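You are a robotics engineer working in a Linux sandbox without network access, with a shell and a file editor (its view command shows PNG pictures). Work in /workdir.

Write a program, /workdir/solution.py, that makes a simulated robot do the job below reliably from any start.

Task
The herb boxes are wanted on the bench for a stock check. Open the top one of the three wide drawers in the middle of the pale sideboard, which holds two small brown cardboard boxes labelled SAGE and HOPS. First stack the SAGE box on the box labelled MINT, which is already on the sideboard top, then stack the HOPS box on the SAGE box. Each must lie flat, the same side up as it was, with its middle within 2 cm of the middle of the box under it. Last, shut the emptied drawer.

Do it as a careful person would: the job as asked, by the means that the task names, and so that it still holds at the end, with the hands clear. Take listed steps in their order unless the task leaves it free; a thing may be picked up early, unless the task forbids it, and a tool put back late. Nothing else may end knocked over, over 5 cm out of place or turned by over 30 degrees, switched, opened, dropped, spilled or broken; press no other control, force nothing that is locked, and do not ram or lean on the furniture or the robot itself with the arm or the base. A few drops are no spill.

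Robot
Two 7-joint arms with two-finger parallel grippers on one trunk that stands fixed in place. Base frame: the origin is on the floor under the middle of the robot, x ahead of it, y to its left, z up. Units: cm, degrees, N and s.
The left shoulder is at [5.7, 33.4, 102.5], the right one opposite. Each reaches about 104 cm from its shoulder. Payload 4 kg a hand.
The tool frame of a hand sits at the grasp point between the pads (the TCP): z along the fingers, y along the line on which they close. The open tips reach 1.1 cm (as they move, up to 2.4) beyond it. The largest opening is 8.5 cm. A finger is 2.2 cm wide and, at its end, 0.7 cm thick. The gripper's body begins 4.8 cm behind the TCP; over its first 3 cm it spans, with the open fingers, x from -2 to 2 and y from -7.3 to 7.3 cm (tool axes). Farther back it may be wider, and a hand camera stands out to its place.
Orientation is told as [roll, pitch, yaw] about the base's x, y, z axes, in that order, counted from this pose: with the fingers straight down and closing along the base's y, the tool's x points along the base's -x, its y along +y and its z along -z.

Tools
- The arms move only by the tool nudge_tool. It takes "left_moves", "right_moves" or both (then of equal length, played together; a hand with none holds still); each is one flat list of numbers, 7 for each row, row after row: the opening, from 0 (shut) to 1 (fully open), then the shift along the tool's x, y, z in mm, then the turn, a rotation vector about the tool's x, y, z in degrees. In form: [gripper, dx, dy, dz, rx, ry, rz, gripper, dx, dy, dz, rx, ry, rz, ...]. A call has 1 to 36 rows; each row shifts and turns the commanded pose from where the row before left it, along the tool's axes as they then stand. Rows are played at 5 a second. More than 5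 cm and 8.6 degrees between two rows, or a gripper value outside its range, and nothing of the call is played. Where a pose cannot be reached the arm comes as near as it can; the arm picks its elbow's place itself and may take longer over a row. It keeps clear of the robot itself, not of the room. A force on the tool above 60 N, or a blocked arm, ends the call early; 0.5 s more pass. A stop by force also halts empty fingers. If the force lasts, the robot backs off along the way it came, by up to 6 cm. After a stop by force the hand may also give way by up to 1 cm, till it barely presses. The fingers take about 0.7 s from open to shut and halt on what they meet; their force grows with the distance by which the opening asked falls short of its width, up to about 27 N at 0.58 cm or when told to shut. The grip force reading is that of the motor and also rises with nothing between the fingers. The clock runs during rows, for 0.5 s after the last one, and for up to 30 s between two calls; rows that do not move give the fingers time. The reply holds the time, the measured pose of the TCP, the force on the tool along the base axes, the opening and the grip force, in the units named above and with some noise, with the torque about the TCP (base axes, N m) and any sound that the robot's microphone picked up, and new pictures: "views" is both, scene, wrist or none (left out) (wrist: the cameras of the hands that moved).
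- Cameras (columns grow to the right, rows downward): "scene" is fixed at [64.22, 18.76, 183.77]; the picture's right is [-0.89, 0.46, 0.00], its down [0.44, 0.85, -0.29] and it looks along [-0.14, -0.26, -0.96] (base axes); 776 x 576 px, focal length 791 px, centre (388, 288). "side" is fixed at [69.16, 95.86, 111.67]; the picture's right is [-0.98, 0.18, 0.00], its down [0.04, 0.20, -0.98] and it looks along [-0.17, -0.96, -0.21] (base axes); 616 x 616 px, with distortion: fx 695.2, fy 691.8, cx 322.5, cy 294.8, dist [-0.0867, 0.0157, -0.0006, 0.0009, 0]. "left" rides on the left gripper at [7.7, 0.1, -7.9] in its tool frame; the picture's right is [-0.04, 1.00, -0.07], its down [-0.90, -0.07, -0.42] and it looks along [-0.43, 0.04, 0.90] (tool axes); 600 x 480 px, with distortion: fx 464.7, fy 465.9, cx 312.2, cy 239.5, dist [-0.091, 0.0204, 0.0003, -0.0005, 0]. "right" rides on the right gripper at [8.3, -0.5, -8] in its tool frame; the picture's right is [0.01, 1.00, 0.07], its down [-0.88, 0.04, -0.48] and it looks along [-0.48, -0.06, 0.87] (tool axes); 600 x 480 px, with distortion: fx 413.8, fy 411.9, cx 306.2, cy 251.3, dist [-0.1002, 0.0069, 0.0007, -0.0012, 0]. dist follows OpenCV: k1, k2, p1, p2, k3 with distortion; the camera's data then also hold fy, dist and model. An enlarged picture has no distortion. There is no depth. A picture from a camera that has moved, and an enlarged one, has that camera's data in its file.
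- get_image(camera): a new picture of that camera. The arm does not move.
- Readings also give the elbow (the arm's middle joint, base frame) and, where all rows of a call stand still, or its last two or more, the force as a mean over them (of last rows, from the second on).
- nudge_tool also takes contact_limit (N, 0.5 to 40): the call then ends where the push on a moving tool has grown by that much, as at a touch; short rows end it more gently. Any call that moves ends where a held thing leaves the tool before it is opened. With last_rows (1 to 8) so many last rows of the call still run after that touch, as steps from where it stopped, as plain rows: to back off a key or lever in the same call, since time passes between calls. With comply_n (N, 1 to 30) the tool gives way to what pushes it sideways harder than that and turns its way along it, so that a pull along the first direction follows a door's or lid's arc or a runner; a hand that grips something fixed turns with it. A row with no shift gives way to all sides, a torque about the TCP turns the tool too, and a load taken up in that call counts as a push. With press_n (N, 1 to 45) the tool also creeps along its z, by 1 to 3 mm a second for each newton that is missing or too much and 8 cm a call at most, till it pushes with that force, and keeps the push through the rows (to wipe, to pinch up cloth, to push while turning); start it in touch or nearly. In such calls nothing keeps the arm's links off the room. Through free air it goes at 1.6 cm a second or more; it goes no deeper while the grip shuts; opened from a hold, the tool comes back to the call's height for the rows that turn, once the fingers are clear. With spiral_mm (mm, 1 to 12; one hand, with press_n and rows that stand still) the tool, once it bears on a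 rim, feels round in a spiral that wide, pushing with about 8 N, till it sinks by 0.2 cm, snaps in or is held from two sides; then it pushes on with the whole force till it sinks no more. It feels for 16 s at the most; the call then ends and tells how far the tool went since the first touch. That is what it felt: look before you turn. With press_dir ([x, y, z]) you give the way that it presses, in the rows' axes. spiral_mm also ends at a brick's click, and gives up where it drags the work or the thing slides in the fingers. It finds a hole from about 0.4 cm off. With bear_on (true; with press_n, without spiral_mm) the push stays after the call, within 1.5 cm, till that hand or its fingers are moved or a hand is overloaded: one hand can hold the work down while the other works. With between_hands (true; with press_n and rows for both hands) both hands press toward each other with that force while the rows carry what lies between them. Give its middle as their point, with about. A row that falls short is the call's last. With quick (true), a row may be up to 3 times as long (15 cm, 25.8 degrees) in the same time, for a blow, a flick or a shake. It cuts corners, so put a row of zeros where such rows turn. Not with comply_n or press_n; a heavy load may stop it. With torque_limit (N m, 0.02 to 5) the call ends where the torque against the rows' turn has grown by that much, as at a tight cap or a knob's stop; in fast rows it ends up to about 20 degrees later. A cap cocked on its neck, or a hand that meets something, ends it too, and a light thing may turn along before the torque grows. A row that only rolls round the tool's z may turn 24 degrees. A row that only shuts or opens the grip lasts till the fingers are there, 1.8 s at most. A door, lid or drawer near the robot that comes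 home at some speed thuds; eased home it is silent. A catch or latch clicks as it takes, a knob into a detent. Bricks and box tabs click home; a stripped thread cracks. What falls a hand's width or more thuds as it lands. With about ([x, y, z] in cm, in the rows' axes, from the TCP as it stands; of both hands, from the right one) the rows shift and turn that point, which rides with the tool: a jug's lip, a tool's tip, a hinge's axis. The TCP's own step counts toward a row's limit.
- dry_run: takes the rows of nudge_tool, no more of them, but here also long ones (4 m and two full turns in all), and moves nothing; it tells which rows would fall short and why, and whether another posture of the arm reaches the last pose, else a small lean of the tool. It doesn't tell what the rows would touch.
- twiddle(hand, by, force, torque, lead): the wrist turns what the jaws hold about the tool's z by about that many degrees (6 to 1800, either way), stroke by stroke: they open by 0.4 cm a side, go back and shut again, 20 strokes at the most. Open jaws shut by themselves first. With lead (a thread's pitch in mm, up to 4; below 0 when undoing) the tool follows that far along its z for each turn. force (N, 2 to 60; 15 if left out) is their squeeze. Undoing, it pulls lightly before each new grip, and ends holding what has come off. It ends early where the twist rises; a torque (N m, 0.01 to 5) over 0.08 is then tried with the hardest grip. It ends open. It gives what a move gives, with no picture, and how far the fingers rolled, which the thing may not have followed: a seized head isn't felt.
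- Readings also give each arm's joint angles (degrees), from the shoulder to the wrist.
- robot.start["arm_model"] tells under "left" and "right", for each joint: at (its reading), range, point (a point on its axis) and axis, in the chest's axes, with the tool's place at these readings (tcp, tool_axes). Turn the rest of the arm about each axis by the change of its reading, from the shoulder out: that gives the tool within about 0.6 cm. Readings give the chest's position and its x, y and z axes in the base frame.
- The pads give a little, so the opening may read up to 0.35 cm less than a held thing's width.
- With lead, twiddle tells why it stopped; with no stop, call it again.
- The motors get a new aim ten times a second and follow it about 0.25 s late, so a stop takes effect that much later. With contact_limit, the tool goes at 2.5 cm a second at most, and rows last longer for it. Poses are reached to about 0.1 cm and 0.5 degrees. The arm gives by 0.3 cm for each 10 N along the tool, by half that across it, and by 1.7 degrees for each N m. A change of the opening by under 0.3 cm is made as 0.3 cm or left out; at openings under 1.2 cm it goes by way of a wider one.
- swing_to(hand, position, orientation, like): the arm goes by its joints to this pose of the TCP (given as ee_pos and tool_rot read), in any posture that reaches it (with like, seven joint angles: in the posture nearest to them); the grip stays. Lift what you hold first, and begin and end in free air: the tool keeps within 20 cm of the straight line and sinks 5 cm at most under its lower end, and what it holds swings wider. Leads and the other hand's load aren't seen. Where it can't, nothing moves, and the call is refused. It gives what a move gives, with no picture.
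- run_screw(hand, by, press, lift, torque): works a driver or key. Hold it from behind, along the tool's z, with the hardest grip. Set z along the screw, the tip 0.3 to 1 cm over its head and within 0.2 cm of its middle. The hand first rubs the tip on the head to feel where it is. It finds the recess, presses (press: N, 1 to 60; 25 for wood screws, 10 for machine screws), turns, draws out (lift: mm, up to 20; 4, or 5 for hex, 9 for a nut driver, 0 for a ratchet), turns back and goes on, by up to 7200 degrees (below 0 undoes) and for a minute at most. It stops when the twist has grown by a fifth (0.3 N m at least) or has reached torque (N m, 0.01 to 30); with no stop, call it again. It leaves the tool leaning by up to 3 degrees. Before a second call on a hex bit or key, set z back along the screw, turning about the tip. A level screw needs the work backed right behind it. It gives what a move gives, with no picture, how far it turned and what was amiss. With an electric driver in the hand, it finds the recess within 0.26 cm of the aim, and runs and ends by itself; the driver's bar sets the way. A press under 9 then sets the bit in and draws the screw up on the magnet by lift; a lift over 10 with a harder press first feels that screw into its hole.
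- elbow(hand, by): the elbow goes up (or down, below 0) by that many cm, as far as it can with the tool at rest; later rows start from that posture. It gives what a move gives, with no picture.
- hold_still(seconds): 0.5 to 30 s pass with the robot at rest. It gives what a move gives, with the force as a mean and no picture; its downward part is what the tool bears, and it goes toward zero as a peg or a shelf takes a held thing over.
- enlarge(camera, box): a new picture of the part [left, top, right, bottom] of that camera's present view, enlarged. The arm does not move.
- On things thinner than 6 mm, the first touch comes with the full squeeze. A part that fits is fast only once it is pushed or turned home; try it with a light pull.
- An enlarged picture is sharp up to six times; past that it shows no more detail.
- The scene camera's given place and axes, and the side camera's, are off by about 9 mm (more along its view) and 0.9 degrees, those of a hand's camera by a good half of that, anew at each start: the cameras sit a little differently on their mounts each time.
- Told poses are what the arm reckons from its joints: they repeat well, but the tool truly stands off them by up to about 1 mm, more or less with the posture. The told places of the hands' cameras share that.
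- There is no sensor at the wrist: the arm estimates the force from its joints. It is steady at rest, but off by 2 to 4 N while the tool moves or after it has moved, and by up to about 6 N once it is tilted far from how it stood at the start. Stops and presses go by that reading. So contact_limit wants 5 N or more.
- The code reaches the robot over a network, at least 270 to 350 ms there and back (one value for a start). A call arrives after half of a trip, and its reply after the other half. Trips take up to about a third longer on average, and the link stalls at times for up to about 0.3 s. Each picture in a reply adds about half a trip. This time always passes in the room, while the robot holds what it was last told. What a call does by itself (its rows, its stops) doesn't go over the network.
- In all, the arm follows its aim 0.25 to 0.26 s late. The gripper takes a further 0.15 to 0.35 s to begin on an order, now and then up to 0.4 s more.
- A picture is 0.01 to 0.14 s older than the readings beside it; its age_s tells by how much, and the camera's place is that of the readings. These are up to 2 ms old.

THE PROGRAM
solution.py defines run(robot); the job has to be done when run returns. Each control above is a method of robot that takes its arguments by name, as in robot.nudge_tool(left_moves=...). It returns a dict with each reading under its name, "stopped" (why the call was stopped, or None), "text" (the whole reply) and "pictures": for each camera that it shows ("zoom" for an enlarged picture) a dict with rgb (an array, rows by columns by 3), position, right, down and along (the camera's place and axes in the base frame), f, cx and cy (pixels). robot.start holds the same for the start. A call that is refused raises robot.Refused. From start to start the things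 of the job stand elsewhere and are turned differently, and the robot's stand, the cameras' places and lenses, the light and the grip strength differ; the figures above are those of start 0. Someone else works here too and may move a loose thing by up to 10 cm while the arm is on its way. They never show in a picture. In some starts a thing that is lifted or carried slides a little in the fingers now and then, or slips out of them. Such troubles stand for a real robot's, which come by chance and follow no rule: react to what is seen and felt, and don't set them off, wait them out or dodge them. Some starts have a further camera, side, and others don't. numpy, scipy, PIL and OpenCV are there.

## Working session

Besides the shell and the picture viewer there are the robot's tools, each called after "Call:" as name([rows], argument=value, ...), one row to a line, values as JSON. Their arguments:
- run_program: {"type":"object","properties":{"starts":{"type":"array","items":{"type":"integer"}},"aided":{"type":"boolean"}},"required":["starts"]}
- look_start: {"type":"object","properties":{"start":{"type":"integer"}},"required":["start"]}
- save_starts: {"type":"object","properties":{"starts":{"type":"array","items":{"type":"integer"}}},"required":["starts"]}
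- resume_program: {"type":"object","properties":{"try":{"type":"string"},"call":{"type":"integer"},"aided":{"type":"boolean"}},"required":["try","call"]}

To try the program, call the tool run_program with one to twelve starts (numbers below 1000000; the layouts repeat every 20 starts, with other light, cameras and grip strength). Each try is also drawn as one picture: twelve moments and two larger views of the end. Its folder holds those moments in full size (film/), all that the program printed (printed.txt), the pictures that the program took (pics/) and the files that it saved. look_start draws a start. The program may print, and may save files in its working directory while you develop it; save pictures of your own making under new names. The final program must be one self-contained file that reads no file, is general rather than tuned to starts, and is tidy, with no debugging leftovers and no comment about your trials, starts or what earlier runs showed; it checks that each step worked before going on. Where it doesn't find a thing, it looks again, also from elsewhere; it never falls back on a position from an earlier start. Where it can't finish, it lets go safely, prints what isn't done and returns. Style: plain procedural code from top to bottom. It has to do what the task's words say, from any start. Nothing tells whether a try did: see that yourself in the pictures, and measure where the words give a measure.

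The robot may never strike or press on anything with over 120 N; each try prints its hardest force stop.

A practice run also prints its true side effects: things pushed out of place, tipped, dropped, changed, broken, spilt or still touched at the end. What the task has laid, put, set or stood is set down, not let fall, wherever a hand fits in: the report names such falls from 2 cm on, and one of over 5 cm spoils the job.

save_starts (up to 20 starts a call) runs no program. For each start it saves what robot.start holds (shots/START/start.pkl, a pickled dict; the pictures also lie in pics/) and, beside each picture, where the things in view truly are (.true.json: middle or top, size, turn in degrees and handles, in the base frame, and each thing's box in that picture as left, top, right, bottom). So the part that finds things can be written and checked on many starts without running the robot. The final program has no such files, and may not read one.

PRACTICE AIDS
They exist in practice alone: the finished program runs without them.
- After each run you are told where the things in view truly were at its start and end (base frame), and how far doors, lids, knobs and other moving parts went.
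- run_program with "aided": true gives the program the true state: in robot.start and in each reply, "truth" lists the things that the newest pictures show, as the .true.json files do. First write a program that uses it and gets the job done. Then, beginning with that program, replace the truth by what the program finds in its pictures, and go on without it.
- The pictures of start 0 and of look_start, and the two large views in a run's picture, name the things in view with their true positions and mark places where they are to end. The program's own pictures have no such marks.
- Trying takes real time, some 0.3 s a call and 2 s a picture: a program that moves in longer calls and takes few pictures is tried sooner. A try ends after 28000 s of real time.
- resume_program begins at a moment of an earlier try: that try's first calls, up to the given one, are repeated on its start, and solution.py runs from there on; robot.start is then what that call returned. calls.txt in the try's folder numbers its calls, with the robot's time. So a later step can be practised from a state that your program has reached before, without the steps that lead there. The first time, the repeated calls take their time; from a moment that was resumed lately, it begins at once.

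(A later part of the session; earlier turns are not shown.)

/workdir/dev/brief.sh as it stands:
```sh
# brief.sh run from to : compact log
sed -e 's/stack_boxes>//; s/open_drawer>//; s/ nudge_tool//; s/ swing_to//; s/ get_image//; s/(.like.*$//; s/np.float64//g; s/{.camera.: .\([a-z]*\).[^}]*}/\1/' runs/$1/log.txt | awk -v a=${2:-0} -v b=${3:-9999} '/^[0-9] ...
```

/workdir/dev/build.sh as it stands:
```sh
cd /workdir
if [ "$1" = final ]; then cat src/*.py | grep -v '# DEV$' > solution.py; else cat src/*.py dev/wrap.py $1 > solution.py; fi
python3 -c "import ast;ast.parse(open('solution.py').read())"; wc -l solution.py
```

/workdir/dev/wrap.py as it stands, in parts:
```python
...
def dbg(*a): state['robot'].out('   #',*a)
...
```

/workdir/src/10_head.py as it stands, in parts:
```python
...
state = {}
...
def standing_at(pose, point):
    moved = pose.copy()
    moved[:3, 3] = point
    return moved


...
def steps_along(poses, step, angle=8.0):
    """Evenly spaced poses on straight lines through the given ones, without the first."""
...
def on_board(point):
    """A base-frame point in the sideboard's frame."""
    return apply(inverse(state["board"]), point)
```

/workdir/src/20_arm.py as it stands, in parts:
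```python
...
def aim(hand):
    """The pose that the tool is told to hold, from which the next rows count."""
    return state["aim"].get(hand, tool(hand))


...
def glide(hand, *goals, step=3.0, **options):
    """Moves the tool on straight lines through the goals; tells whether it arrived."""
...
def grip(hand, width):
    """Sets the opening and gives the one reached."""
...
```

```bash
cd /workdir && cat > dev/drop.py <<'E'
_carry=carry_over
def carry_over(hand,plan,under):
    r=state.setdefault('rng',np.random.default_rng(int(abs(state['start']['left_ee_pos'][0]*100+state['start']['pictures']['left']['f']*10))))
    n=state.setdefault('drops',{}).get(under,0)
    if under and n<2:
        state['drops'][under]=n+1
        S=steps_along([aim(hand),*plan['carry']],0.5)
        near=[i for i,p in enumerate(S) if on_board((p@plan['held'])[:3,3])[0]>-3 and np.linalg.norm((p-S[-1])[:2,3])>1.5] or [len(S)//2]
        k=near[r.integers(len(near))]
        glide(hand,*S[:k:5],S[k],step=2.5)
        dbg('DROP',on_board((S[k]@plan['held'])[:3,3]),'under',on_board(state['boxes'][under][:3,3]))
        w=state['width'][hand]; grip(hand,min(8.5,w+1.2)); grip(hand,w)
        back = plan["carry"][0]
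        glide(hand, standing_at(aim(hand), [*aim(hand)[:2, 3], back[2, 3]]), back, step=2.5)
        return False
    return _carry(hand,plan,under)
E
bash dev/build.sh dev/drop.py; cat > dev/sum.sh <<'E'
for d in "$@"; do echo == $d; bash dev/brief.sh $d 0 999 400 | grep -E "# (TUMBLE|DROP|RECOVER|outline|plan|slide|track outline)|left the|heard.: .[^c]|REFUSED|take_stock>overviews>look_closely" | sed -E "s/\), \([0-9.]*\), .*'goal'/ ->/; s/.*(left the tool).*/\1/; s/^([0-9]+ [a-z_>]*).*(heard.{12}).*/\1 \2/; s/[a-z_>]*look_closely enlarge [a-z]* .[0-9.]*,//" | cut -c1-130; done
E
```

```text
1608 solution.py
```

Call:
run_program(starts=[42,45,46,50,51,57], aided=true)

```text
start 42: the program ran to its end; ended at 914 s after 296 calls; force stops 0; side effects: none; picture: runs/016_start42/film.png
truly, at the start (base frame, cm): top sideboard drawer middle [74.9, -0.1, 67.5], slid to 0.0 (shut 0.0, open 34.8); dried herb box middle [65.2, 1.8, 87.8], turned 109.0 degrees; left hot plate heat dial middle [66.0, -22.8, 90.1], turned to 210.0 degrees (shut 210.0, open 0.0); right hot plate heat dial middle [66.7, -45.8, 90.1], turned to 210.0 degrees (shut 210.0, open 0.0)
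truly, at the end (base frame, cm): top sideboard drawer middle [74.9, -0.1, 67.5], slid to -0.0 (shut 0.0, open 34.8); dried herb box middle [65.2, 1.6, 91.8], turned 109.0 degrees; dried herb box middle [65.2, 1.7, 87.8], turned 110.0 degrees; dried herb box middle [65.1, 1.5, 95.8], turned 109.0 degrees; right hot plate heat dial middle [66.7, -45.8, 90.1], turned to 210.0 degrees (shut 210.0, open 0.0); left hot plate heat dial middle [66.0, -22.8, 90.1], turned to 210.0 degrees (shut 210.0, open 0.0); hot plate middle [80.4, -33.9, 90.0], turned -88.0 degrees
truly, parts that move: top sideboard drawer slides from 0 (shut) to 348 (open) mm: 0 at the start, 0 to 334.9 on the way, -0 at the end; left hot plate heat dial turns from 210 (shut) to 0 (open) degrees: 210 at the start, 210 to 210 on the way, 210 at the end; right hot plate heat dial turns from 210 (shut) to 0 (open) degrees: 210 at the start, 210 to 210 on the way, 210 at the end; corks drawer slides from 0 (shut) to 125 (open) mm: 0 at the start, 0 to 0 on the way, 0 at the end; caps drawer slides from 0 (shut) to 125 (open) mm: 0 at the start, 0 to 0 on the way, 0 at the end; middle sideboard drawer slides from 0 (shut) to 348 (open) mm: 0 at the start, 0 to 0 on the way, 0 at the end; left sideboard door turns from 0 (shut) to 108 (open) degrees: 0 at the start, 0 to 0 on the way, 0 at the end; tins drawer slides from 0 (shut) to 125 (open) mm: 0 at the start, 0 to 0 on the way, 0 at the end
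Done: SAGE is on MINT, HOPS is on SAGE and the drawer is shut.

start 45: the program ran to its end; ended at 911 s after 253 calls; force stops 0; side effects: herb hops was dropped, not set down; picture: runs/016_start45/film.png
truly, at the start (base frame, cm): top sideboard drawer middle [80.9, 11.1, 68.5], slid to 3.61 (shut 0.0, open 34.8); dried herb box middle [80.2, 5.6, 88.8], turned -165.0 degrees; dried herb box middle [91.9, 0.2, 64.3], turned -2.0 degrees; left hot plate heat dial middle [77.1, -11.8, 91.1], turned to 210.0 degrees (shut 210.0, open 0.0)
truly, at the end (base frame, cm): top sideboard drawer middle [84.5, 11.5, 68.5], slid to -0.0 (shut 0.0, open 34.8); dried herb box middle [80.3, 5.5, 92.8], turned -163.0 degrees; dried herb box middle [80.2, 5.6, 88.8], turned -164.0 degrees; dried herb box middle [80.3, 5.5, 96.8], turned -178.0 degrees; right hot plate heat dial middle [79.4, -34.7, 91.1], turned to 210.0 degrees (shut 210.0, open 0.0); left hot plate heat dial middle [77.1, -11.8, 91.1], turned to 210.0 degrees (shut 210.0, open 0.0); hot plate middle [92.3, -21.9, 91.0], turned -84.0 degrees
truly, parts that move: top sideboard drawer slides from 0 (shut) to 348 (open) mm: 36.1 at the start, -0 to 332.3 on the way, -0 at the end; left hot plate heat dial turns from 210 (shut) to 0 (open) degrees: 210 at the start, 210 to 210 on the way, 210 at the end; right hot plate heat dial turns from 210 (shut) to 0 (open) degrees: 210 at the start, 210 to 210 on the way, 210 at the end; corks drawer slides from 0 (shut) to 125 (open) mm: 0 at the start, 0 to 0 on the way, 0 at the end; vials drawer slides from 0 (shut) to 125 (open) mm: 0 at the start, 0 to 0 on the way, 0 at the end; caps drawer slides from 0 (shut) to 125 (open) mm: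 0 at the start, 0 to 0 on the way, 0 at the end; mint drawer slides from 0 (shut) to 125 (open) mm: 0 at the start, 0 to 0 on the way, 0 at the end; droppers drawer slides from 0 (shut) to 125 (open) mm: 0 at the start, 0 to 0 on the way, 0 at the end
Done: SAGE is on MINT, HOPS is on SAGE and the drawer is shut.

start 46: the program ran to its end; ended at 680 s after 231 calls; force stops 0; side effects: herb hops was dropped, not set down; herb sage was dropped, not set down; picture: runs/016_start46/film.png
truly, at the start (base frame, cm): top sideboard drawer middle [80.3, 5.5, 67.9], slid to 0.0 (shut 0.0, open 34.8); dried herb box middle [73.4, 4.3, 88.2], turned -131.0 degrees; left hot plate heat dial middle [72.7, -17.8, 90.5], turned to 210.0 degrees (shut 210.0, open 0.0)
truly, at the end (base frame, cm): top sideboard drawer middle [80.3, 5.5, 67.9], slid to -0.0 (shut 0.0, open 34.8); dried herb box middle [73.5, 4.0, 92.2], turned -143.0 degrees; dried herb box middle [73.3, 4.3, 88.2], turned -131.0 degrees; dried herb box middle [73.5, 4.1, 96.2], turned 34.0 degrees; right hot plate heat dial middle [74.8, -40.7, 90.5], turned to 210.0 degrees (shut 210.0, open 0.0); left hot plate heat dial middle [72.7, -17.8, 90.5], turned to 210.0 degrees (shut 210.0, open 0.0); hot plate middle [87.8, -28.0, 90.4], turned -85.0 degrees
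truly, parts that move: top sideboard drawer slides from 0 (shut) to 348 (open) mm: 0 at the start, 0 to 334.1 on the way, -0 at the end; left hot plate heat dial turns from 210 (shut) to 0 (open) degrees: 210 at the start, 210 to 210 on the way, 210 at the end; right hot plate heat dial turns from 210 (shut) to 0 (open) degrees: 210 at the start, 210 to 210 on the way, 210 at the end; corks drawer slides from 0 (shut) to 125 (open) mm: 0 at the start, 0 to 0 on the way, 0 at the end; vials drawer slides from 0 (shut) to 125 (open) mm: 0 at the start, 0 to 0 on the way, 0 at the end; mint drawer slides from 0 (shut) to 125 (open) mm: 0 at the start, 0 to 0 on the way, 0 at the end; middle sideboard drawer slides from 0 (shut) to 348 (open) mm: 0 at the start, 0 to 0 on the way, 0 at the end; left sideboard door turns from 0 (shut) to 108 (open) degrees: 0 at the start, 0 to 0 on the way, 0 at the end
Done: SAGE is on MINT, HOPS is on SAGE and the drawer is shut.

start 50: the program ran to its end; ended at 1302 s after 344 calls; force stops 0; side effects: herb hops was dropped, not set down; picture: runs/016_start50/film.png
truly, at the start (base frame, cm): top sideboard drawer middle [68.9, 0.8, 68.0], slid to 5.0 (shut 0.0, open 34.8); dried herb box middle [74.9, 9.9, 63.8], turned -165.0 degrees; dried herb box middle [67.7, 1.2, 88.3], turned 58.0 degrees; dried herb box middle [72.8, -9.9, 63.8], turned -82.0 degrees; left hot plate heat dial middle [62.4, -21.3, 90.6], turned to 210.0 degrees (shut 210.0, open 0.0); right hot plate heat dial middle [60.4, -44.2, 90.6], turned to 210.0 degrees (shut 210.0, open 0.0); hot plate middle [75.5, -33.9, 90.5], turned -95.0 degrees
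truly, at the end (base frame, cm): top sideboard drawer middle [73.8, 0.4, 68.0], slid to -0.0 (shut 0.0, open 34.8); dried herb box middle [67.7, 1.4, 92.3], turned 59.0 degrees; dried herb box middle [67.8, 1.2, 88.3], turned 59.0 degrees; dried herb box middle [67.8, 1.4, 96.3], turned -121.0 degrees; left hot plate heat dial middle [62.4, -21.3, 90.6], turned to 210.0 degrees (shut 210.0, open 0.0)
truly, parts that move: top sideboard drawer slides from 0 (shut) to 348 (open) mm: 50 at the start, -0 to 330.6 on the way, -0 at the end; left hot plate heat dial turns from 210 (shut) to 0 (open) degrees: 210 at the start, 210 to 210 on the way, 210 at the end; right hot plate heat dial turns from 210 (shut) to 0 (open) degrees: 210 at the start, 210 to 210 on the way, 210 at the end; corks drawer slides from 0 (shut) to 125 (open) mm: 0 at the start, 0 to 0 on the way, 0 at the end; vials drawer slides from 0 (shut) to 125 (open) mm: 0 at the start, 0 to 0 on the way, 0 at the end; caps drawer slides from 0 (shut) to 125 (open) mm: 0 at the start, 0 to 0 on the way, 0 at the end; droppers drawer slides from 0 (shut) to 125 (open) mm: 0 at the start, 0 to 0 on the way, 0 at the end; middle sideboard drawer slides from 0 (shut) to 348 (open) mm: 0 at the start, 0 to 0 on the way, 0 at the end
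Done: SAGE is on MINT, HOPS is on SAGE and the drawer is shut.

start 51: the program ran to its end; ended at 1327 s after 355 calls; force stops 0; side effects: none; picture: runs/016_start51/film.png
truly, at the start (base frame, cm): top sideboard drawer middle [76.3, -0.3, 67.5], slid to 0.0 (shut 0.0, open 34.8); dried herb box middle [71.5, 8.7, 87.8], turned -180.0 degrees; left hot plate heat dial middle [64.6, -21.8, 90.1], turned to 210.0 degrees (shut 210.0, open 0.0); right hot plate heat dial middle [62.4, -44.7, 90.1], turned to 210.0 degrees (shut 210.0, open 0.0); hot plate middle [77.6, -34.6, 90.0], turned -95.0 degrees
truly, at the end (base frame, cm): top sideboard drawer middle [76.3, -0.3, 67.5], slid to -0.0 (shut 0.0, open 34.8); dried herb box middle [71.2, 8.6, 91.8], turned -14.0 degrees; dried herb box middle [71.5, 8.7, 87.8], turned -179.0 degrees; dried herb box middle [71.3, 8.5, 95.8], turned 166.0 degrees; left hot plate heat dial middle [64.6, -21.8, 90.1], turned to 210.0 degrees (shut 210.0, open 0.0)
truly, parts that move: top sideboard drawer slides from 0 (shut) to 348 (open) mm: 0 at the start, 0 to 336.2 on the way, -0 at the end; left hot plate heat dial turns from 210 (shut) to 0 (open) degrees: 210 at the start, 210 to 210 on the way, 210 at the end; right hot plate heat dial turns from 210 (shut) to 0 (open) degrees: 210 at the start, 210 to 210 on the way, 210 at the end; corks drawer slides from 0 (shut) to 125 (open) mm: 0 at the start, 0 to 0 on the way, 0 at the end; caps drawer slides from 0 (shut) to 125 (open) mm: 0 at the start, 0 to 0 on the way, 0 at the end; middle sideboard drawer slides from 0 (shut) to 348 (open) mm: 0 at the start, 0 to 0 on the way, 0 at the end; left sideboard door turns from 0 (shut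) to 108 (open) degrees: 0 at the start, 0 to 0 on the way, 0 at the end; right sideboard door turns from 0 (shut) to 108 (open) degrees: 0 at the start, 0 to 0 on the way, 0 at the end
Done: SAGE is on MINT, HOPS is on SAGE and the drawer is shut.

start 57: the program ran to its end; ended at 409 s after 93 calls; force stops 0; side effects: herb sage tipped; herb sage was dropped, not set down; picture: runs/016_start57/film.png
truly, at the start (base frame, cm): top sideboard drawer middle [82.6, -13.5, 68.0], slid to 2.59 (shut 0.0, open 34.8); dried herb box middle [76.1, -16.7, 88.3], turned -163.0 degrees; left hot plate heat dial middle [72.9, -34.9, 90.6], turned to 210.0 degrees (shut 210.0, open 0.0); right hot plate heat dial middle [70.1, -57.8, 90.6], turned to 210.0 degrees (shut 210.0, open 0.0)
truly, at the end (base frame, cm): top sideboard drawer middle [52.2, -9.7, 68.0], slid to 33.24 (shut 0.0, open 34.8); dried herb box middle [45.4, -11.0, 65.8], turned 42.0 degrees; dried herb box middle [76.1, -16.7, 88.3], turned -163.0 degrees; dried herb box middle [46.0, -17.9, 63.9], turned 0.0 degrees; left hot plate heat dial middle [72.9, -34.9, 90.6], turned to 210.0 degrees (shut 210.0, open 0.0)
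truly, parts that move: top sideboard drawer slides from 0 (shut) to 348 (open) mm: 25.9 at the start, 25.9 to 332.4 on the way, 332.4 at the end; left hot plate heat dial turns from 210 (shut) to 0 (open) degrees: 210 at the start, 210 to 210 on the way, 210 at the end; right hot plate heat dial turns from 210 (shut) to 0 (open) degrees: 210 at the start, 210 to 210 on the way, 210 at the end; corks drawer slides from 0 (shut) to 125 (open) mm: 0 at the start, 0 to 0 on the way, 0 at the end; vials drawer slides from 0 (shut) to 125 (open) mm: 0 at the start, 0 to 0 on the way, 0 at the end; caps drawer slides from 0 (shut) to 125 (open) mm: 0 at the start, 0 to 0 on the way, 0 at the end; mint drawer slides from 0 (shut) to 125 (open) mm: 0 at the start, 0 to 0 on the way, 0 at the end; droppers drawer slides from 0 (shut) to 125 (open) mm: 0 at the start, 0 to 0 on the way, 0 at the end
Not done: stacking SAGE and HOPS on MINT, shutting the drawer (a box was not found).
```

```bash
cd /workdir && ls && ls runs 2>/dev/null | tail -20; wc -l src/*.py; cat dev/sum.sh; cat dev/brief.sh; cat dev/build.sh
```

```text
dev
lay.py
pics
runs
shots
solution.py
src
start0
011_start19
011_start27
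011_start28
011_start29
011_start32
012_start12
013_start40
014_start40
015_start41
015_start43
015_start48
015_start49
015_start54
015_start56
016_start42
016_start45
016_start46
016_start50
016_start51
016_start57
  171 src/10_head.py
  254 src/20_arm.py
  262 src/30_see.py
   99 src/35_outline.py
  267 src/40_find.py
  180 src/50_plan.py
  321 src/60_task.py
 1554 total
for d in "$@"; do echo == $d; bash dev/brief.sh $d 0 999 400 | grep -E "# (TUMBLE|DROP|RECOVER|outline|plan|slide|track outline)|left the|heard.: .[^c]|REFUSED|take_stock>overviews>look_closely" | sed -E "s/\), \([0-9.]*\), .*'goal'/ ->/; s/.*(left the tool).*/\1/; s/^([0-9]+ [a-z_>]*).*(heard.{12}).*/\1 \2/; s/[a-z_>]*look_closely enlarge [a-z]* .[0-9.]*,//" | cut -c1-130; done
# brief.sh run from to : compact log
sed -e 's/stack_boxes>//; s/open_drawer>//; s/ nudge_tool//; s/ swing_to//; s/ get_image//; s/(.like.*$//; s/np.float64//g; s/{.camera.: .\([a-z]*\).[^}]*}/\1/' runs/$1/log.txt | awk -v a=${2:-0} -v b=${3:-9999} '/^[0-9]/{n=$1} n>=a&&n<=b' | tr -s ' ' | cut -c1-${4:-230}
cd /workdir
if [ "$1" = final ]; then cat src/*.py | grep -v '# DEV$' > solution.py; else cat src/*.py dev/wrap.py $1 > solution.py; fi
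python3 -c "import ast;ast.parse(open('solution.py').read())"; wc -l solution.py
```

```bash
cd /workdir && cat src/10_head.py src/20_arm.py
```

```text
"""Opens the sideboard's top drawer, stacks SAGE and then HOPS on MINT, and shuts the drawer.

Units are cm, degrees and N. A pose is a 4 x 4 matrix in the base frame unless said otherwise.
The sideboard's frame has its origin in the shut top drawer's knob, x into the sideboard, z up.
A box's frame has its origin in the box's middle, x along the lettering, z out of the label.
"""
import functools
import itertools

import cv2
import numpy as np
from scipy import ndimage
from scipy.optimize import least_squares, minimize
from scipy.spatial.transform import Rotation

# The sideboard's shape, in its own frame.
TRAVEL = 34.8
TOP_Z = 15.0
TOP_EDGE_X = 1.0
FLOOR_Z = -9.4
FRONT_X = (2.3, 4.1)
FRONT_TOP_Z = 12.3
INSIDE_X = (5.4, 41.7)
INSIDE_Y = 15.4
KNOB_WIDTH = 3.4
KNOB_NECK = (1.3, 0.55)  # x of its middle, z of its top
OTHER_KNOBS = np.array([[0, 22.6, 0.3], [0, -22.6, 0.3], [0, 0, -25.6], [0, 0, -51.2]])

# A herb box, and the print on its label at one character a millimetre.
BOX = np.array([7.5, 5.5, 4.0])
CORNERS = np.array(list(itertools.product((-1, 1), repeat=3))) * BOX / 2
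EDGES = np.array([(a, b) for a, b in itertools.combinations(range(8), 2) if a ^ b in (1, 2, 4)])
LABEL = (6.0, 3.3)
LETTERING = {
    "SAGE": """
        ..:+++++:.....:##:........:++++++:..+++++++++:..
        ..#+...+:.....+##+......:##:...:++...+##..::+:..
        .:#:...::.....+:##:.....##+......+...+##....::..
        .:#+.........:+.##+....:##:......:...+##........
        .:###+:......+:.+##....+##...........+##...+....
        ..:#####:...:+..:##:...+##...........+##+++#....
        ....:+###...++:::##+...+##....+++++..+##..:+....
        ......:##:..#+++++##:..+##.....+##...+##...:....
        .+:....+#:.:+....:##+..:##:....+##...+##.....+..
        .+:....+#..+:.....###...+##....+##...+##.....#..
        .+#+::+#:.:#::...:+##+...:##:::+#+..:+##+++++#..
        ...::::...:::....:::::.....:::::....::::::::::..""",
    "HOPS": """
        .+++++:.:++++:...:+++++:...:+++++++:....+++++:..
        ..+##....:##....+#:...:#+....##:.:##:..#+...:+..
        ..+##....:##...+#+.....+#+...##:..+##.:#:....+..
        ..+##....:##...##+.....+##...##:..+##.:##:......
        ..+##....:##..:##:.....:##:..##:..+##..###+:....
        ..+##++++###..:##:.....:##:..##:.:##:..:#####:..
        ..+##....:##..:##:.....:##:..###+++:.....:+###..
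        ..+##....:##...##+.....:##...##:............+#:.
        ..+##....:##...+#+.....+#+...##:......::....:#:.
        ..+##....:##...:##:...:##:...##:......:+....+#..
        .:+##:..:+##+:..:+#:::#+:...:##+:.....:#+::++:..
        .:::::..:::::......:::......:::::.......::::....""",
    "MINT": """
        .:+++:.....:+++:.::+++:.:++:...::+:.++++++++++:.
        ..+##+.....+##+...:##:...###:....+..+:..+#+..:+.
        ..++##:...:++#+...:##....++##:...+..+...+#+...+.
        ..+:+#+...+:+#+...:##....+.+#+...+......+#+.....
        ..+::##..:+.+#+...:##....+.:##+..+......+#+.....
        ..+:.##:.+:.+#+...:##....+..:##:.+......+#+.....
        ..+:.+#+:+..+#+...:##....+...+##:+......+#+.....
        ..+:.:##+:..+#+...:##:...+....+##+......+#+.....
        ..+:..+##...+#+...:##:...+.....+#+......+#+.....
        ..+:..:#+...+#+...:##....+.....:#+......+#+.....
        .:+::..+:..:##+:.:+##::.:+:.....:+.....:##+:....
        .:::.......:::::..::::..:::............:::::....""",
}
SMALL_PRINT = """
        ..:....:......:.................
        ..::...:......+.....:+:::+......
        .:+:::::.::..:+......+:+.+...::.
        +.+.+.:+:++:+.+.....::.+.+..::+:
        +.+.+.:+::.:+:+:...::..+.:..+.+.
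        :::::.::.::.:::::..+::.::...::+.
        ...............:............:::."""

# The robot's shape. Blocks are (x from, x to, y from, y to, z from, z to).
WIDEST = 8.5
UPPER_ARM, FOREARM, HAND_LENGTH = 42.1, 31.4, 31.0
PLATE_X = 18.5
TRUNK = np.array([[-12, PLATE_X, -48, 48, 66, 74], [-9, 2, -5, 5, 74, 160]])
HAND_BODY = [(-5.6, -3, -2, 2, -12.5, -8.5), (6.3, 10.3, -1.9, 1.9, -12, -8),
             (3.5, 8, -4.7, 4.7, -17.3, -14.6), (-2, 2, -3, 3, -8, -4.8)]
SIDE = {"left": 1, "right": -1}
OTHER = {"left": "right", "right": "left"}
FINGERS_DOWN = np.diag([-1.0, 1.0, -1.0, 1.0])

# How a box is handled: the grasp point's depth under its top, and its height over the place before it is set down.
GRIP_DEPTH = 1.3
HOVER = 5.0

state = {}


class Stuck(Exception):
    """A step cannot be finished."""


# ---------------------------------------------------------------- poses

def shift(x=0.0, y=0.0, z=0.0):
    pose = np.eye(4)
    pose[:3, 3] = x, y, z
    return pose


def turn(x=0.0, y=0.0, z=0.0):
    """The pose turned by this rotation vector."""
    pose = np.eye(4)
    pose[:3, :3] = cv2.Rodrigues(np.radians([x, y, z]))[0]
    return pose


def inverse(pose):
    return np.linalg.inv(pose)


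def apply(pose, points):
    return np.asarray(points, float) @ pose[:3, :3].T + pose[:3, 3]


def heading(pose):
    return np.degrees(np.arctan2(pose[1, 0], pose[0, 0]))


def distance(a, b):
    return np.linalg.norm(a[:3, 3] - b[:3, 3])


def turn_between(a, b):
    return Rotation.from_matrix(a[:3, :3].T @ b[:3, :3]).as_rotvec(degrees=True)


def standing_at(pose, point):
    moved = pose.copy()
    moved[:3, 3] = point
    return moved


def tool_pose(point, yaw=0.0, tilt=0.0, spin=0.0):
    """Fingers raised by tilt from straight down toward the heading yaw, and spun about themselves."""
    return shift(*point) @ turn(z=yaw) @ turn(y=-tilt) @ turn(z=spin) @ FINGERS_DOWN


def steps_along(poses, step, angle=8.0):
    """Evenly spaced poses on straight lines through the given ones, without the first."""
    out = []
    for a, b in zip(poses, poses[1:]):
        vector = turn_between(a, b)
        count = int(np.ceil(max(distance(a, b) / step, np.linalg.norm(vector) / angle) - 0.001))
        for part in np.linspace(0, 1, count + 1)[1:]:
            out.append(standing_at(a @ turn(*vector * part), a[:3, 3] + (b[:3, 3] - a[:3, 3]) * part))
    return out or poses[-1:]


# The ways in which a box can lie, each with the cost of getting it label up from there.
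LIES = [(0, turn()), (12, turn(y=90)), (12, turn(y=-90)), (14, turn(x=90)), (14, turn(x=-90)), (36, turn(x=180))]


def on_board(point):
    """A base-frame point in the sideboard's frame."""
    return apply(inverse(state["board"]), point)


# ---------------------------------------------------------------- the arm's model

def arm_pose(hand, joints):
    """The tool's pose, and each joint's axis and place, at these joint angles."""
    start = state["start"]
    model = start["arm_model"][hand]
    frame = shift(*start["chest position"])
    frame[:3, :3] = np.array(start["chest axes"]).T
    axes, places = [], []
    for angle, rest, axis, point in zip(joints, model["at"], np.array(model["axis"]), np.array(model["point"])):
        axes.append(frame[:3, :3] @ axis)
        places.append(apply(frame, point))
        about = turn(*axis * (angle - rest))
        about[:3, 3] = point - about[:3, :3] @ point
        frame = frame @ about
    end = shift(*model["tcp"])
    end[:3, :3] = np.array(model["tool_axes"]).T
    return frame @ end, np.array(axes), np.array(places)


def stretch(hand, pose):
    """How far the wrist is from the shoulder."""
    return np.linalg.norm(pose[..., :3, 3] - HAND_LENGTH * pose[..., :3, 2] - state["shoulder"][hand], axis=-1)


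def follow(hand, joints, poses):
    """The joint angles after tracking the poses, or None if the arm can't or would graze the room."""
    joints = np.array(joints, float)
    low, high = np.array(state["start"]["arm_model"][hand]["range"]).T + [[4], [-4]]
    low, high = np.clip(joints - 1, low - 4, low), np.clip(joints + 1, high, high + 4)
    for goal in poses:
        for _ in range(8):
            pose, axes, places = arm_pose(hand, joints)
            twist = cv2.Rodrigues(goal[:3, :3] @ pose[:3, :3].T)[0].ravel()
            error = np.r_[(goal[:3, 3] - pose[:3, 3]) / 100, twist]
            if np.linalg.norm(error) < 0.002:
                break
            jacobian = np.c_[np.cross(axes, pose[:3, 3] - places) / 100, axes].T
            joints += np.degrees(jacobian.T @ np.linalg.solve(jacobian @ jacobian.T + 3e-4 * np.eye(6), error))
        else:
            return None
        if np.any(joints < low) or np.any(joints > high):
            return None
        if "board" in state and gaps(on_board(np.linspace(places[3], places[5], 6)), room_blocks()).min() < 7:
            return None
    return joints


def posture(hand, pose):
    """Joint angles that reach the pose with the elbow up, or None."""
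    reach = apply(pose, [0, 0, -HAND_LENGTH]) - state["shoulder"][hand]
    length = np.linalg.norm(reach)
    if not 27 < length < UPPER_ARM + FOREARM - 0.7:
        return None
    swing = np.degrees(np.arctan2(reach[1], reach[0]))
    lean = np.degrees(np.arccos(reach[2] / length)
                      - np.arccos((UPPER_ARM**2 + length**2 - FOREARM**2) / (2 * UPPER_ARM * length)))
    bend = np.degrees(np.arccos((length**2 - UPPER_ARM**2 - FOREARM**2) / (2 * UPPER_ARM * FOREARM)))
    straight, axes, _ = arm_pose(hand, np.zeros(7))
    wrist = turn(y=-lean - bend) @ turn(z=-swing) @ pose @ inverse(straight)
    wrist_angles = np.degrees([np.arctan2(wrist[1, 2], wrist[0, 2]), np.arccos(np.clip(wrist[2, 2], -1, 1)),
                               np.arctan2(wrist[2, 1], -wrist[2, 0])])
    return follow(hand, np.r_[swing, lean, 0, bend, wrist_angles] * np.sign(axes.sum(axis=1)), [pose])


# ---------------------------------------------------------------- keeping clear

def room_blocks():
    """The sideboard, its drawer as far as it is open, and what stands on and over it."""
    fixed = [(TOP_EDGE_X, 50, -70, 70, FRONT_TOP_Z, TOP_Z), (FRONT_X[0], 50, -70, 70, -72, -13),
             (FRONT_X[0], 50, 18.5, 70, -72, TOP_Z), (FRONT_X[0], 50, -70, -18.5, -72, TOP_Z),
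             (-1, 3, 20.8, 24.4, -1, 2.6), (-1, 3, -24.4, -20.8, -1, 2.6),  # door knobs
             (10, 36, -58, -11, TOP_Z, 22.5), (7.5, 36, -58, -13.5, TOP_Z, 24),  # hot plate
             (22, 40, 14, 42, TOP_Z, 23),  # pan
             (27, 50, -6, 66, 33, 72),  # wall cabinet
             (44, 60, -90, 90, -72, 150), (-150, 60, -90, -72, -72, 150)]  # walls
    drawer = np.array([(*FRONT_X, -20, 20, -13, FRONT_TOP_Z), (-1, 3, -1.7, 1.7, -1.7, 1.7),
                       (4, INSIDE_X[0], -17, 17, -12, 2.6), (INSIDE_X[1], 43, -17, 17, -12, 7),
                       (4, 43, INSIDE_Y, 17.5, -12, 6.8), (4, 43, -17.5, -INSIDE_Y, -12, 6.8),
                       (4, 43, -17, 17, -12, FLOOR_Z)])
    drawer[:, :2] -= state["open"]
    return np.r_[fixed, drawer]


def gaps(points, blocks):
    """Each point's distance to the nearest block, below zero inside one."""
    blocks = np.asarray(blocks, float)
    outside = np.maximum(blocks[:, 0::2] - points[..., None, :], points[..., None, :] - blocks[:, 1::2])
    return (np.linalg.norm(np.maximum(outside, 0), axis=-1) + np.minimum(outside.max(axis=-1), 0)).min(axis=-1)


def block_points(block, spacing=2.5):
    sides = [np.linspace(a, b, 2 + int(abs(b - a) / spacing)) for a, b in np.reshape(block, (3, 2))]
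    return np.array(list(itertools.product(*sides)))


def box_block():
    return np.c_[-BOX / 2, BOX / 2].ravel()


def gap_to_boxes(points, boxes):
    return min((gaps(apply(inverse(box), points), [box_block()]).min() for box in boxes), default=np.inf)


@functools.cache
def hand_points(width):
    """Points on the outline of the hand and wrist at this opening, in the tool's frame."""
    tip = np.interp(width, [0, 5.5, WIDEST], [2.4, 1.95, 1.1])
    knuckle = np.interp(width, [0, 5.5, WIDEST], [6.1, 6.8, 6.8])
    finger = np.r_[block_points((-1.1, 1.1, width / 2, width / 2 + 0.7, tip - 1.8, tip)),
                   [(x * half, y, z) for x in (-1, 1) for half, y, z in
                    [(1.1, width / 2 + 1.4, tip - 3.7), (2, width / 2 + 0.8, tip - 4.2),
                     (1.5, width / 2 + 3, tip - 4.6), (1.5, (width / 2 + 3 + knuckle) / 2, tip - 7.2),
                     (1.5, knuckle, tip - 9.8)]]]
    ring = np.radians(np.arange(0, 360, 30))
    backs = np.r_[9, 12, np.arange(15, 32, 1.5), 35]
    wrist = [(radius * np.cos(a), radius * np.sin(a), -back) for a in ring
             for back, radius in zip(backs, np.interp(backs, [25, 28, 31, 35], [4, 5.2, 5.5, 5]))]
    return np.vstack([finger, finger * [1, -1, 1], wrist, *map(block_points, HAND_BODY)])


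def clearance(hand, poses, points, boxes=(), ground=None):
    """How far points that ride with the tool stay from the room, the robot and the boxes, over these poses.

    With the height of a ground, the points may come near that, but have to stay over it.
    """
    poses = np.asarray(poses)
    placed = (points @ poses[:, :3, :3].transpose(0, 2, 1) + poses[:, None, :3, 3]).reshape(-1, 3)
    blocks = room_blocks()
    if ground is not None:
        if placed[:, 2].min() < ground + 0.35:
            return 0.0
        blocks = blocks[blocks[:, 5] + state["board"][2, 3] > ground + 1]
    return min(gaps(on_board(placed), blocks).min(), gaps(placed, TRUNK).min(), gap_to_boxes(placed, boxes),
               np.linalg.norm(placed[::4, None] - state["spine"][OTHER[hand]], axis=-1).min() - 11)


# ---------------------------------------------------------------- moving

def reading(hand, name):
    return np.array(state["reply"][f"{hand}_{name}"], float)


def tool(hand):
    pose = shift(*reading(hand, "ee_pos"))
    pose[:3, :3] = Rotation.from_euler("xyz", reading(hand, "tool_rot"), degrees=True).as_matrix()
    return pose @ FINGERS_DOWN


def rows_for(poses, width):
    return [[float(v) for v in (width / WIDEST, *(inverse(a) @ b)[:3, 3] * 10, *turn_between(a, b))]
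            for a, b in zip(poses, poses[1:])]


def take_reply(reply):
    state["reply"] = reply
    for hand in SIDE:
        wrist = apply(tool(hand), [0, 0, -HAND_LENGTH])
        state["spine"][hand] = np.r_[np.linspace(apply(tool(hand), [0, 0, -5]), wrist, 5),
                                     np.linspace(wrist, reading(hand, "elbow"), 5)]


def aim(hand):
    """The pose that the tool is told to hold, from which the next rows count."""
    return state["aim"].get(hand, tool(hand))


def play(hand, rows, **options):
    """Plays the rows; False if a call was stopped."""
    for first in range(0, len(rows), 36):
        take_reply(state["robot"].nudge_tool(**{f"{hand}_moves": sum(rows[first:first + 36], [])}, **options))
        if state["reply"]["stopped"]:
            state["aim"].pop(hand, None)
            return False
    return True


def glide(hand, *goals, step=3.0, **options):
    """Moves the tool on straight lines through the goals; tells whether it arrived."""
    here = aim(hand)
    rows = rows_for([here] + steps_along([here, *goals], step), state["width"][hand])
    arrived = play(hand, rows, **options) and is_at(hand, goals[-1])
    state["aim"][hand] = goals[-1]
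    if not arrived or "comply_n" in options:
        del state["aim"][hand]
    return arrived


def is_at(hand, goal):
    return distance(tool(hand), goal) < 2 and np.linalg.norm(turn_between(tool(hand), goal)) < 8


def grip(hand, width):
    """Sets the opening and gives the one reached."""
    width = float(np.clip(width, 0, WIDEST))
    if width != state["width"][hand]:
        state["width"][hand] = width
        play(hand, [[width / WIDEST, 0, 0, 0, 0, 0, 0]] * 2)
    return float(reading(hand, "grip_width"))


def swing(hand, goal, joints):
    angles = Rotation.from_matrix((goal @ FINGERS_DOWN)[:3, :3]).as_euler("xyz", degrees=True)
    try:
        take_reply(state["robot"].swing_to(hand=hand, position=goal[:3, 3].tolist(), orientation=angles.tolist(),
                                           like=joints.tolist()))
    except state["robot"].Refused:
        return False
    state["aim"].pop(hand, None)
    if state["reply"]["stopped"] or not is_at(hand, goal):
        return False
    state["aim"][hand] = goal
    return True


def ways_out(pose):
    """Ever longer ways from the pose into the free air in front of the sideboard."""
    ways = []
    for first in [pose], [pose, pose @ shift(z=-7)]:
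        x, y, z = on_board(first[-1][:3, 3])
        risen = standing_at(pose, apply(state["board"], [x if z > TOP_Z else min(x, -9), y, max(z + 3, 24)]))
        free = standing_at(pose, apply(state["board"], [np.clip(x, -24, -16), 0.5 * y, max(z, 34)]))
        plumb = standing_at(turn(*np.cross(pose[:3, 2], [0, 0, -45])) @ pose, risen[:3, 3])
        ways += [first, [*first, risen], [*first, risen, free], [*first, shift(z=4) @ first[-1], plumb, shift(z=8) @ plumb]]
    return ways


def travel(hand, goal):
    """Takes the empty hand to the goal, elbow up, by the shortest way that is clear; tells whether it arrived."""
    if distance(tool(hand), goal) < 0.4 and np.linalg.norm(turn_between(tool(hand), goal)) < 1:
        return True
    points, boxes = hand_points(state["width"][hand]), state["boxes"].values()
    ways = sorted(itertools.product(ways_out(tool(hand)), ways_out(goal)), key=lambda w: len(w[0]) + len(w[1]))
    for leave, arrive in ways:
        leaving, arriving = steps_along(leave, 3), steps_along(arrive[::-1], 3)
        first, second = follow(hand, reading(hand, "joint angles"), leaving), posture(hand, arrive[-1])
        if first is None or second is None or follow(hand, second, arriving) is None:
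            continue
        swept = [arm_pose(hand, joints)[0] for joints in np.linspace(first, second, 30)]
        if clearance(hand, swept, points, boxes) < 3:
            continue
        if clearance(hand, leaving + arriving, points, boxes) < 0.4:
            continue
        if len(leave) > 1 and not glide(hand, *leave[1:]):
            return False
        if swing(hand, arrive[-1], second):
            return len(arrive) == 1 or glide(hand, *arrive[-2::-1])
        direct = steps_along([tool(hand), *arrive[::-1]], 3)
        if follow(hand, reading(hand, "joint angles"), direct) is None:
            return False
        return clearance(hand, direct, points, boxes) > 1.5 and glide(hand, *arrive[::-1])
    return False
```

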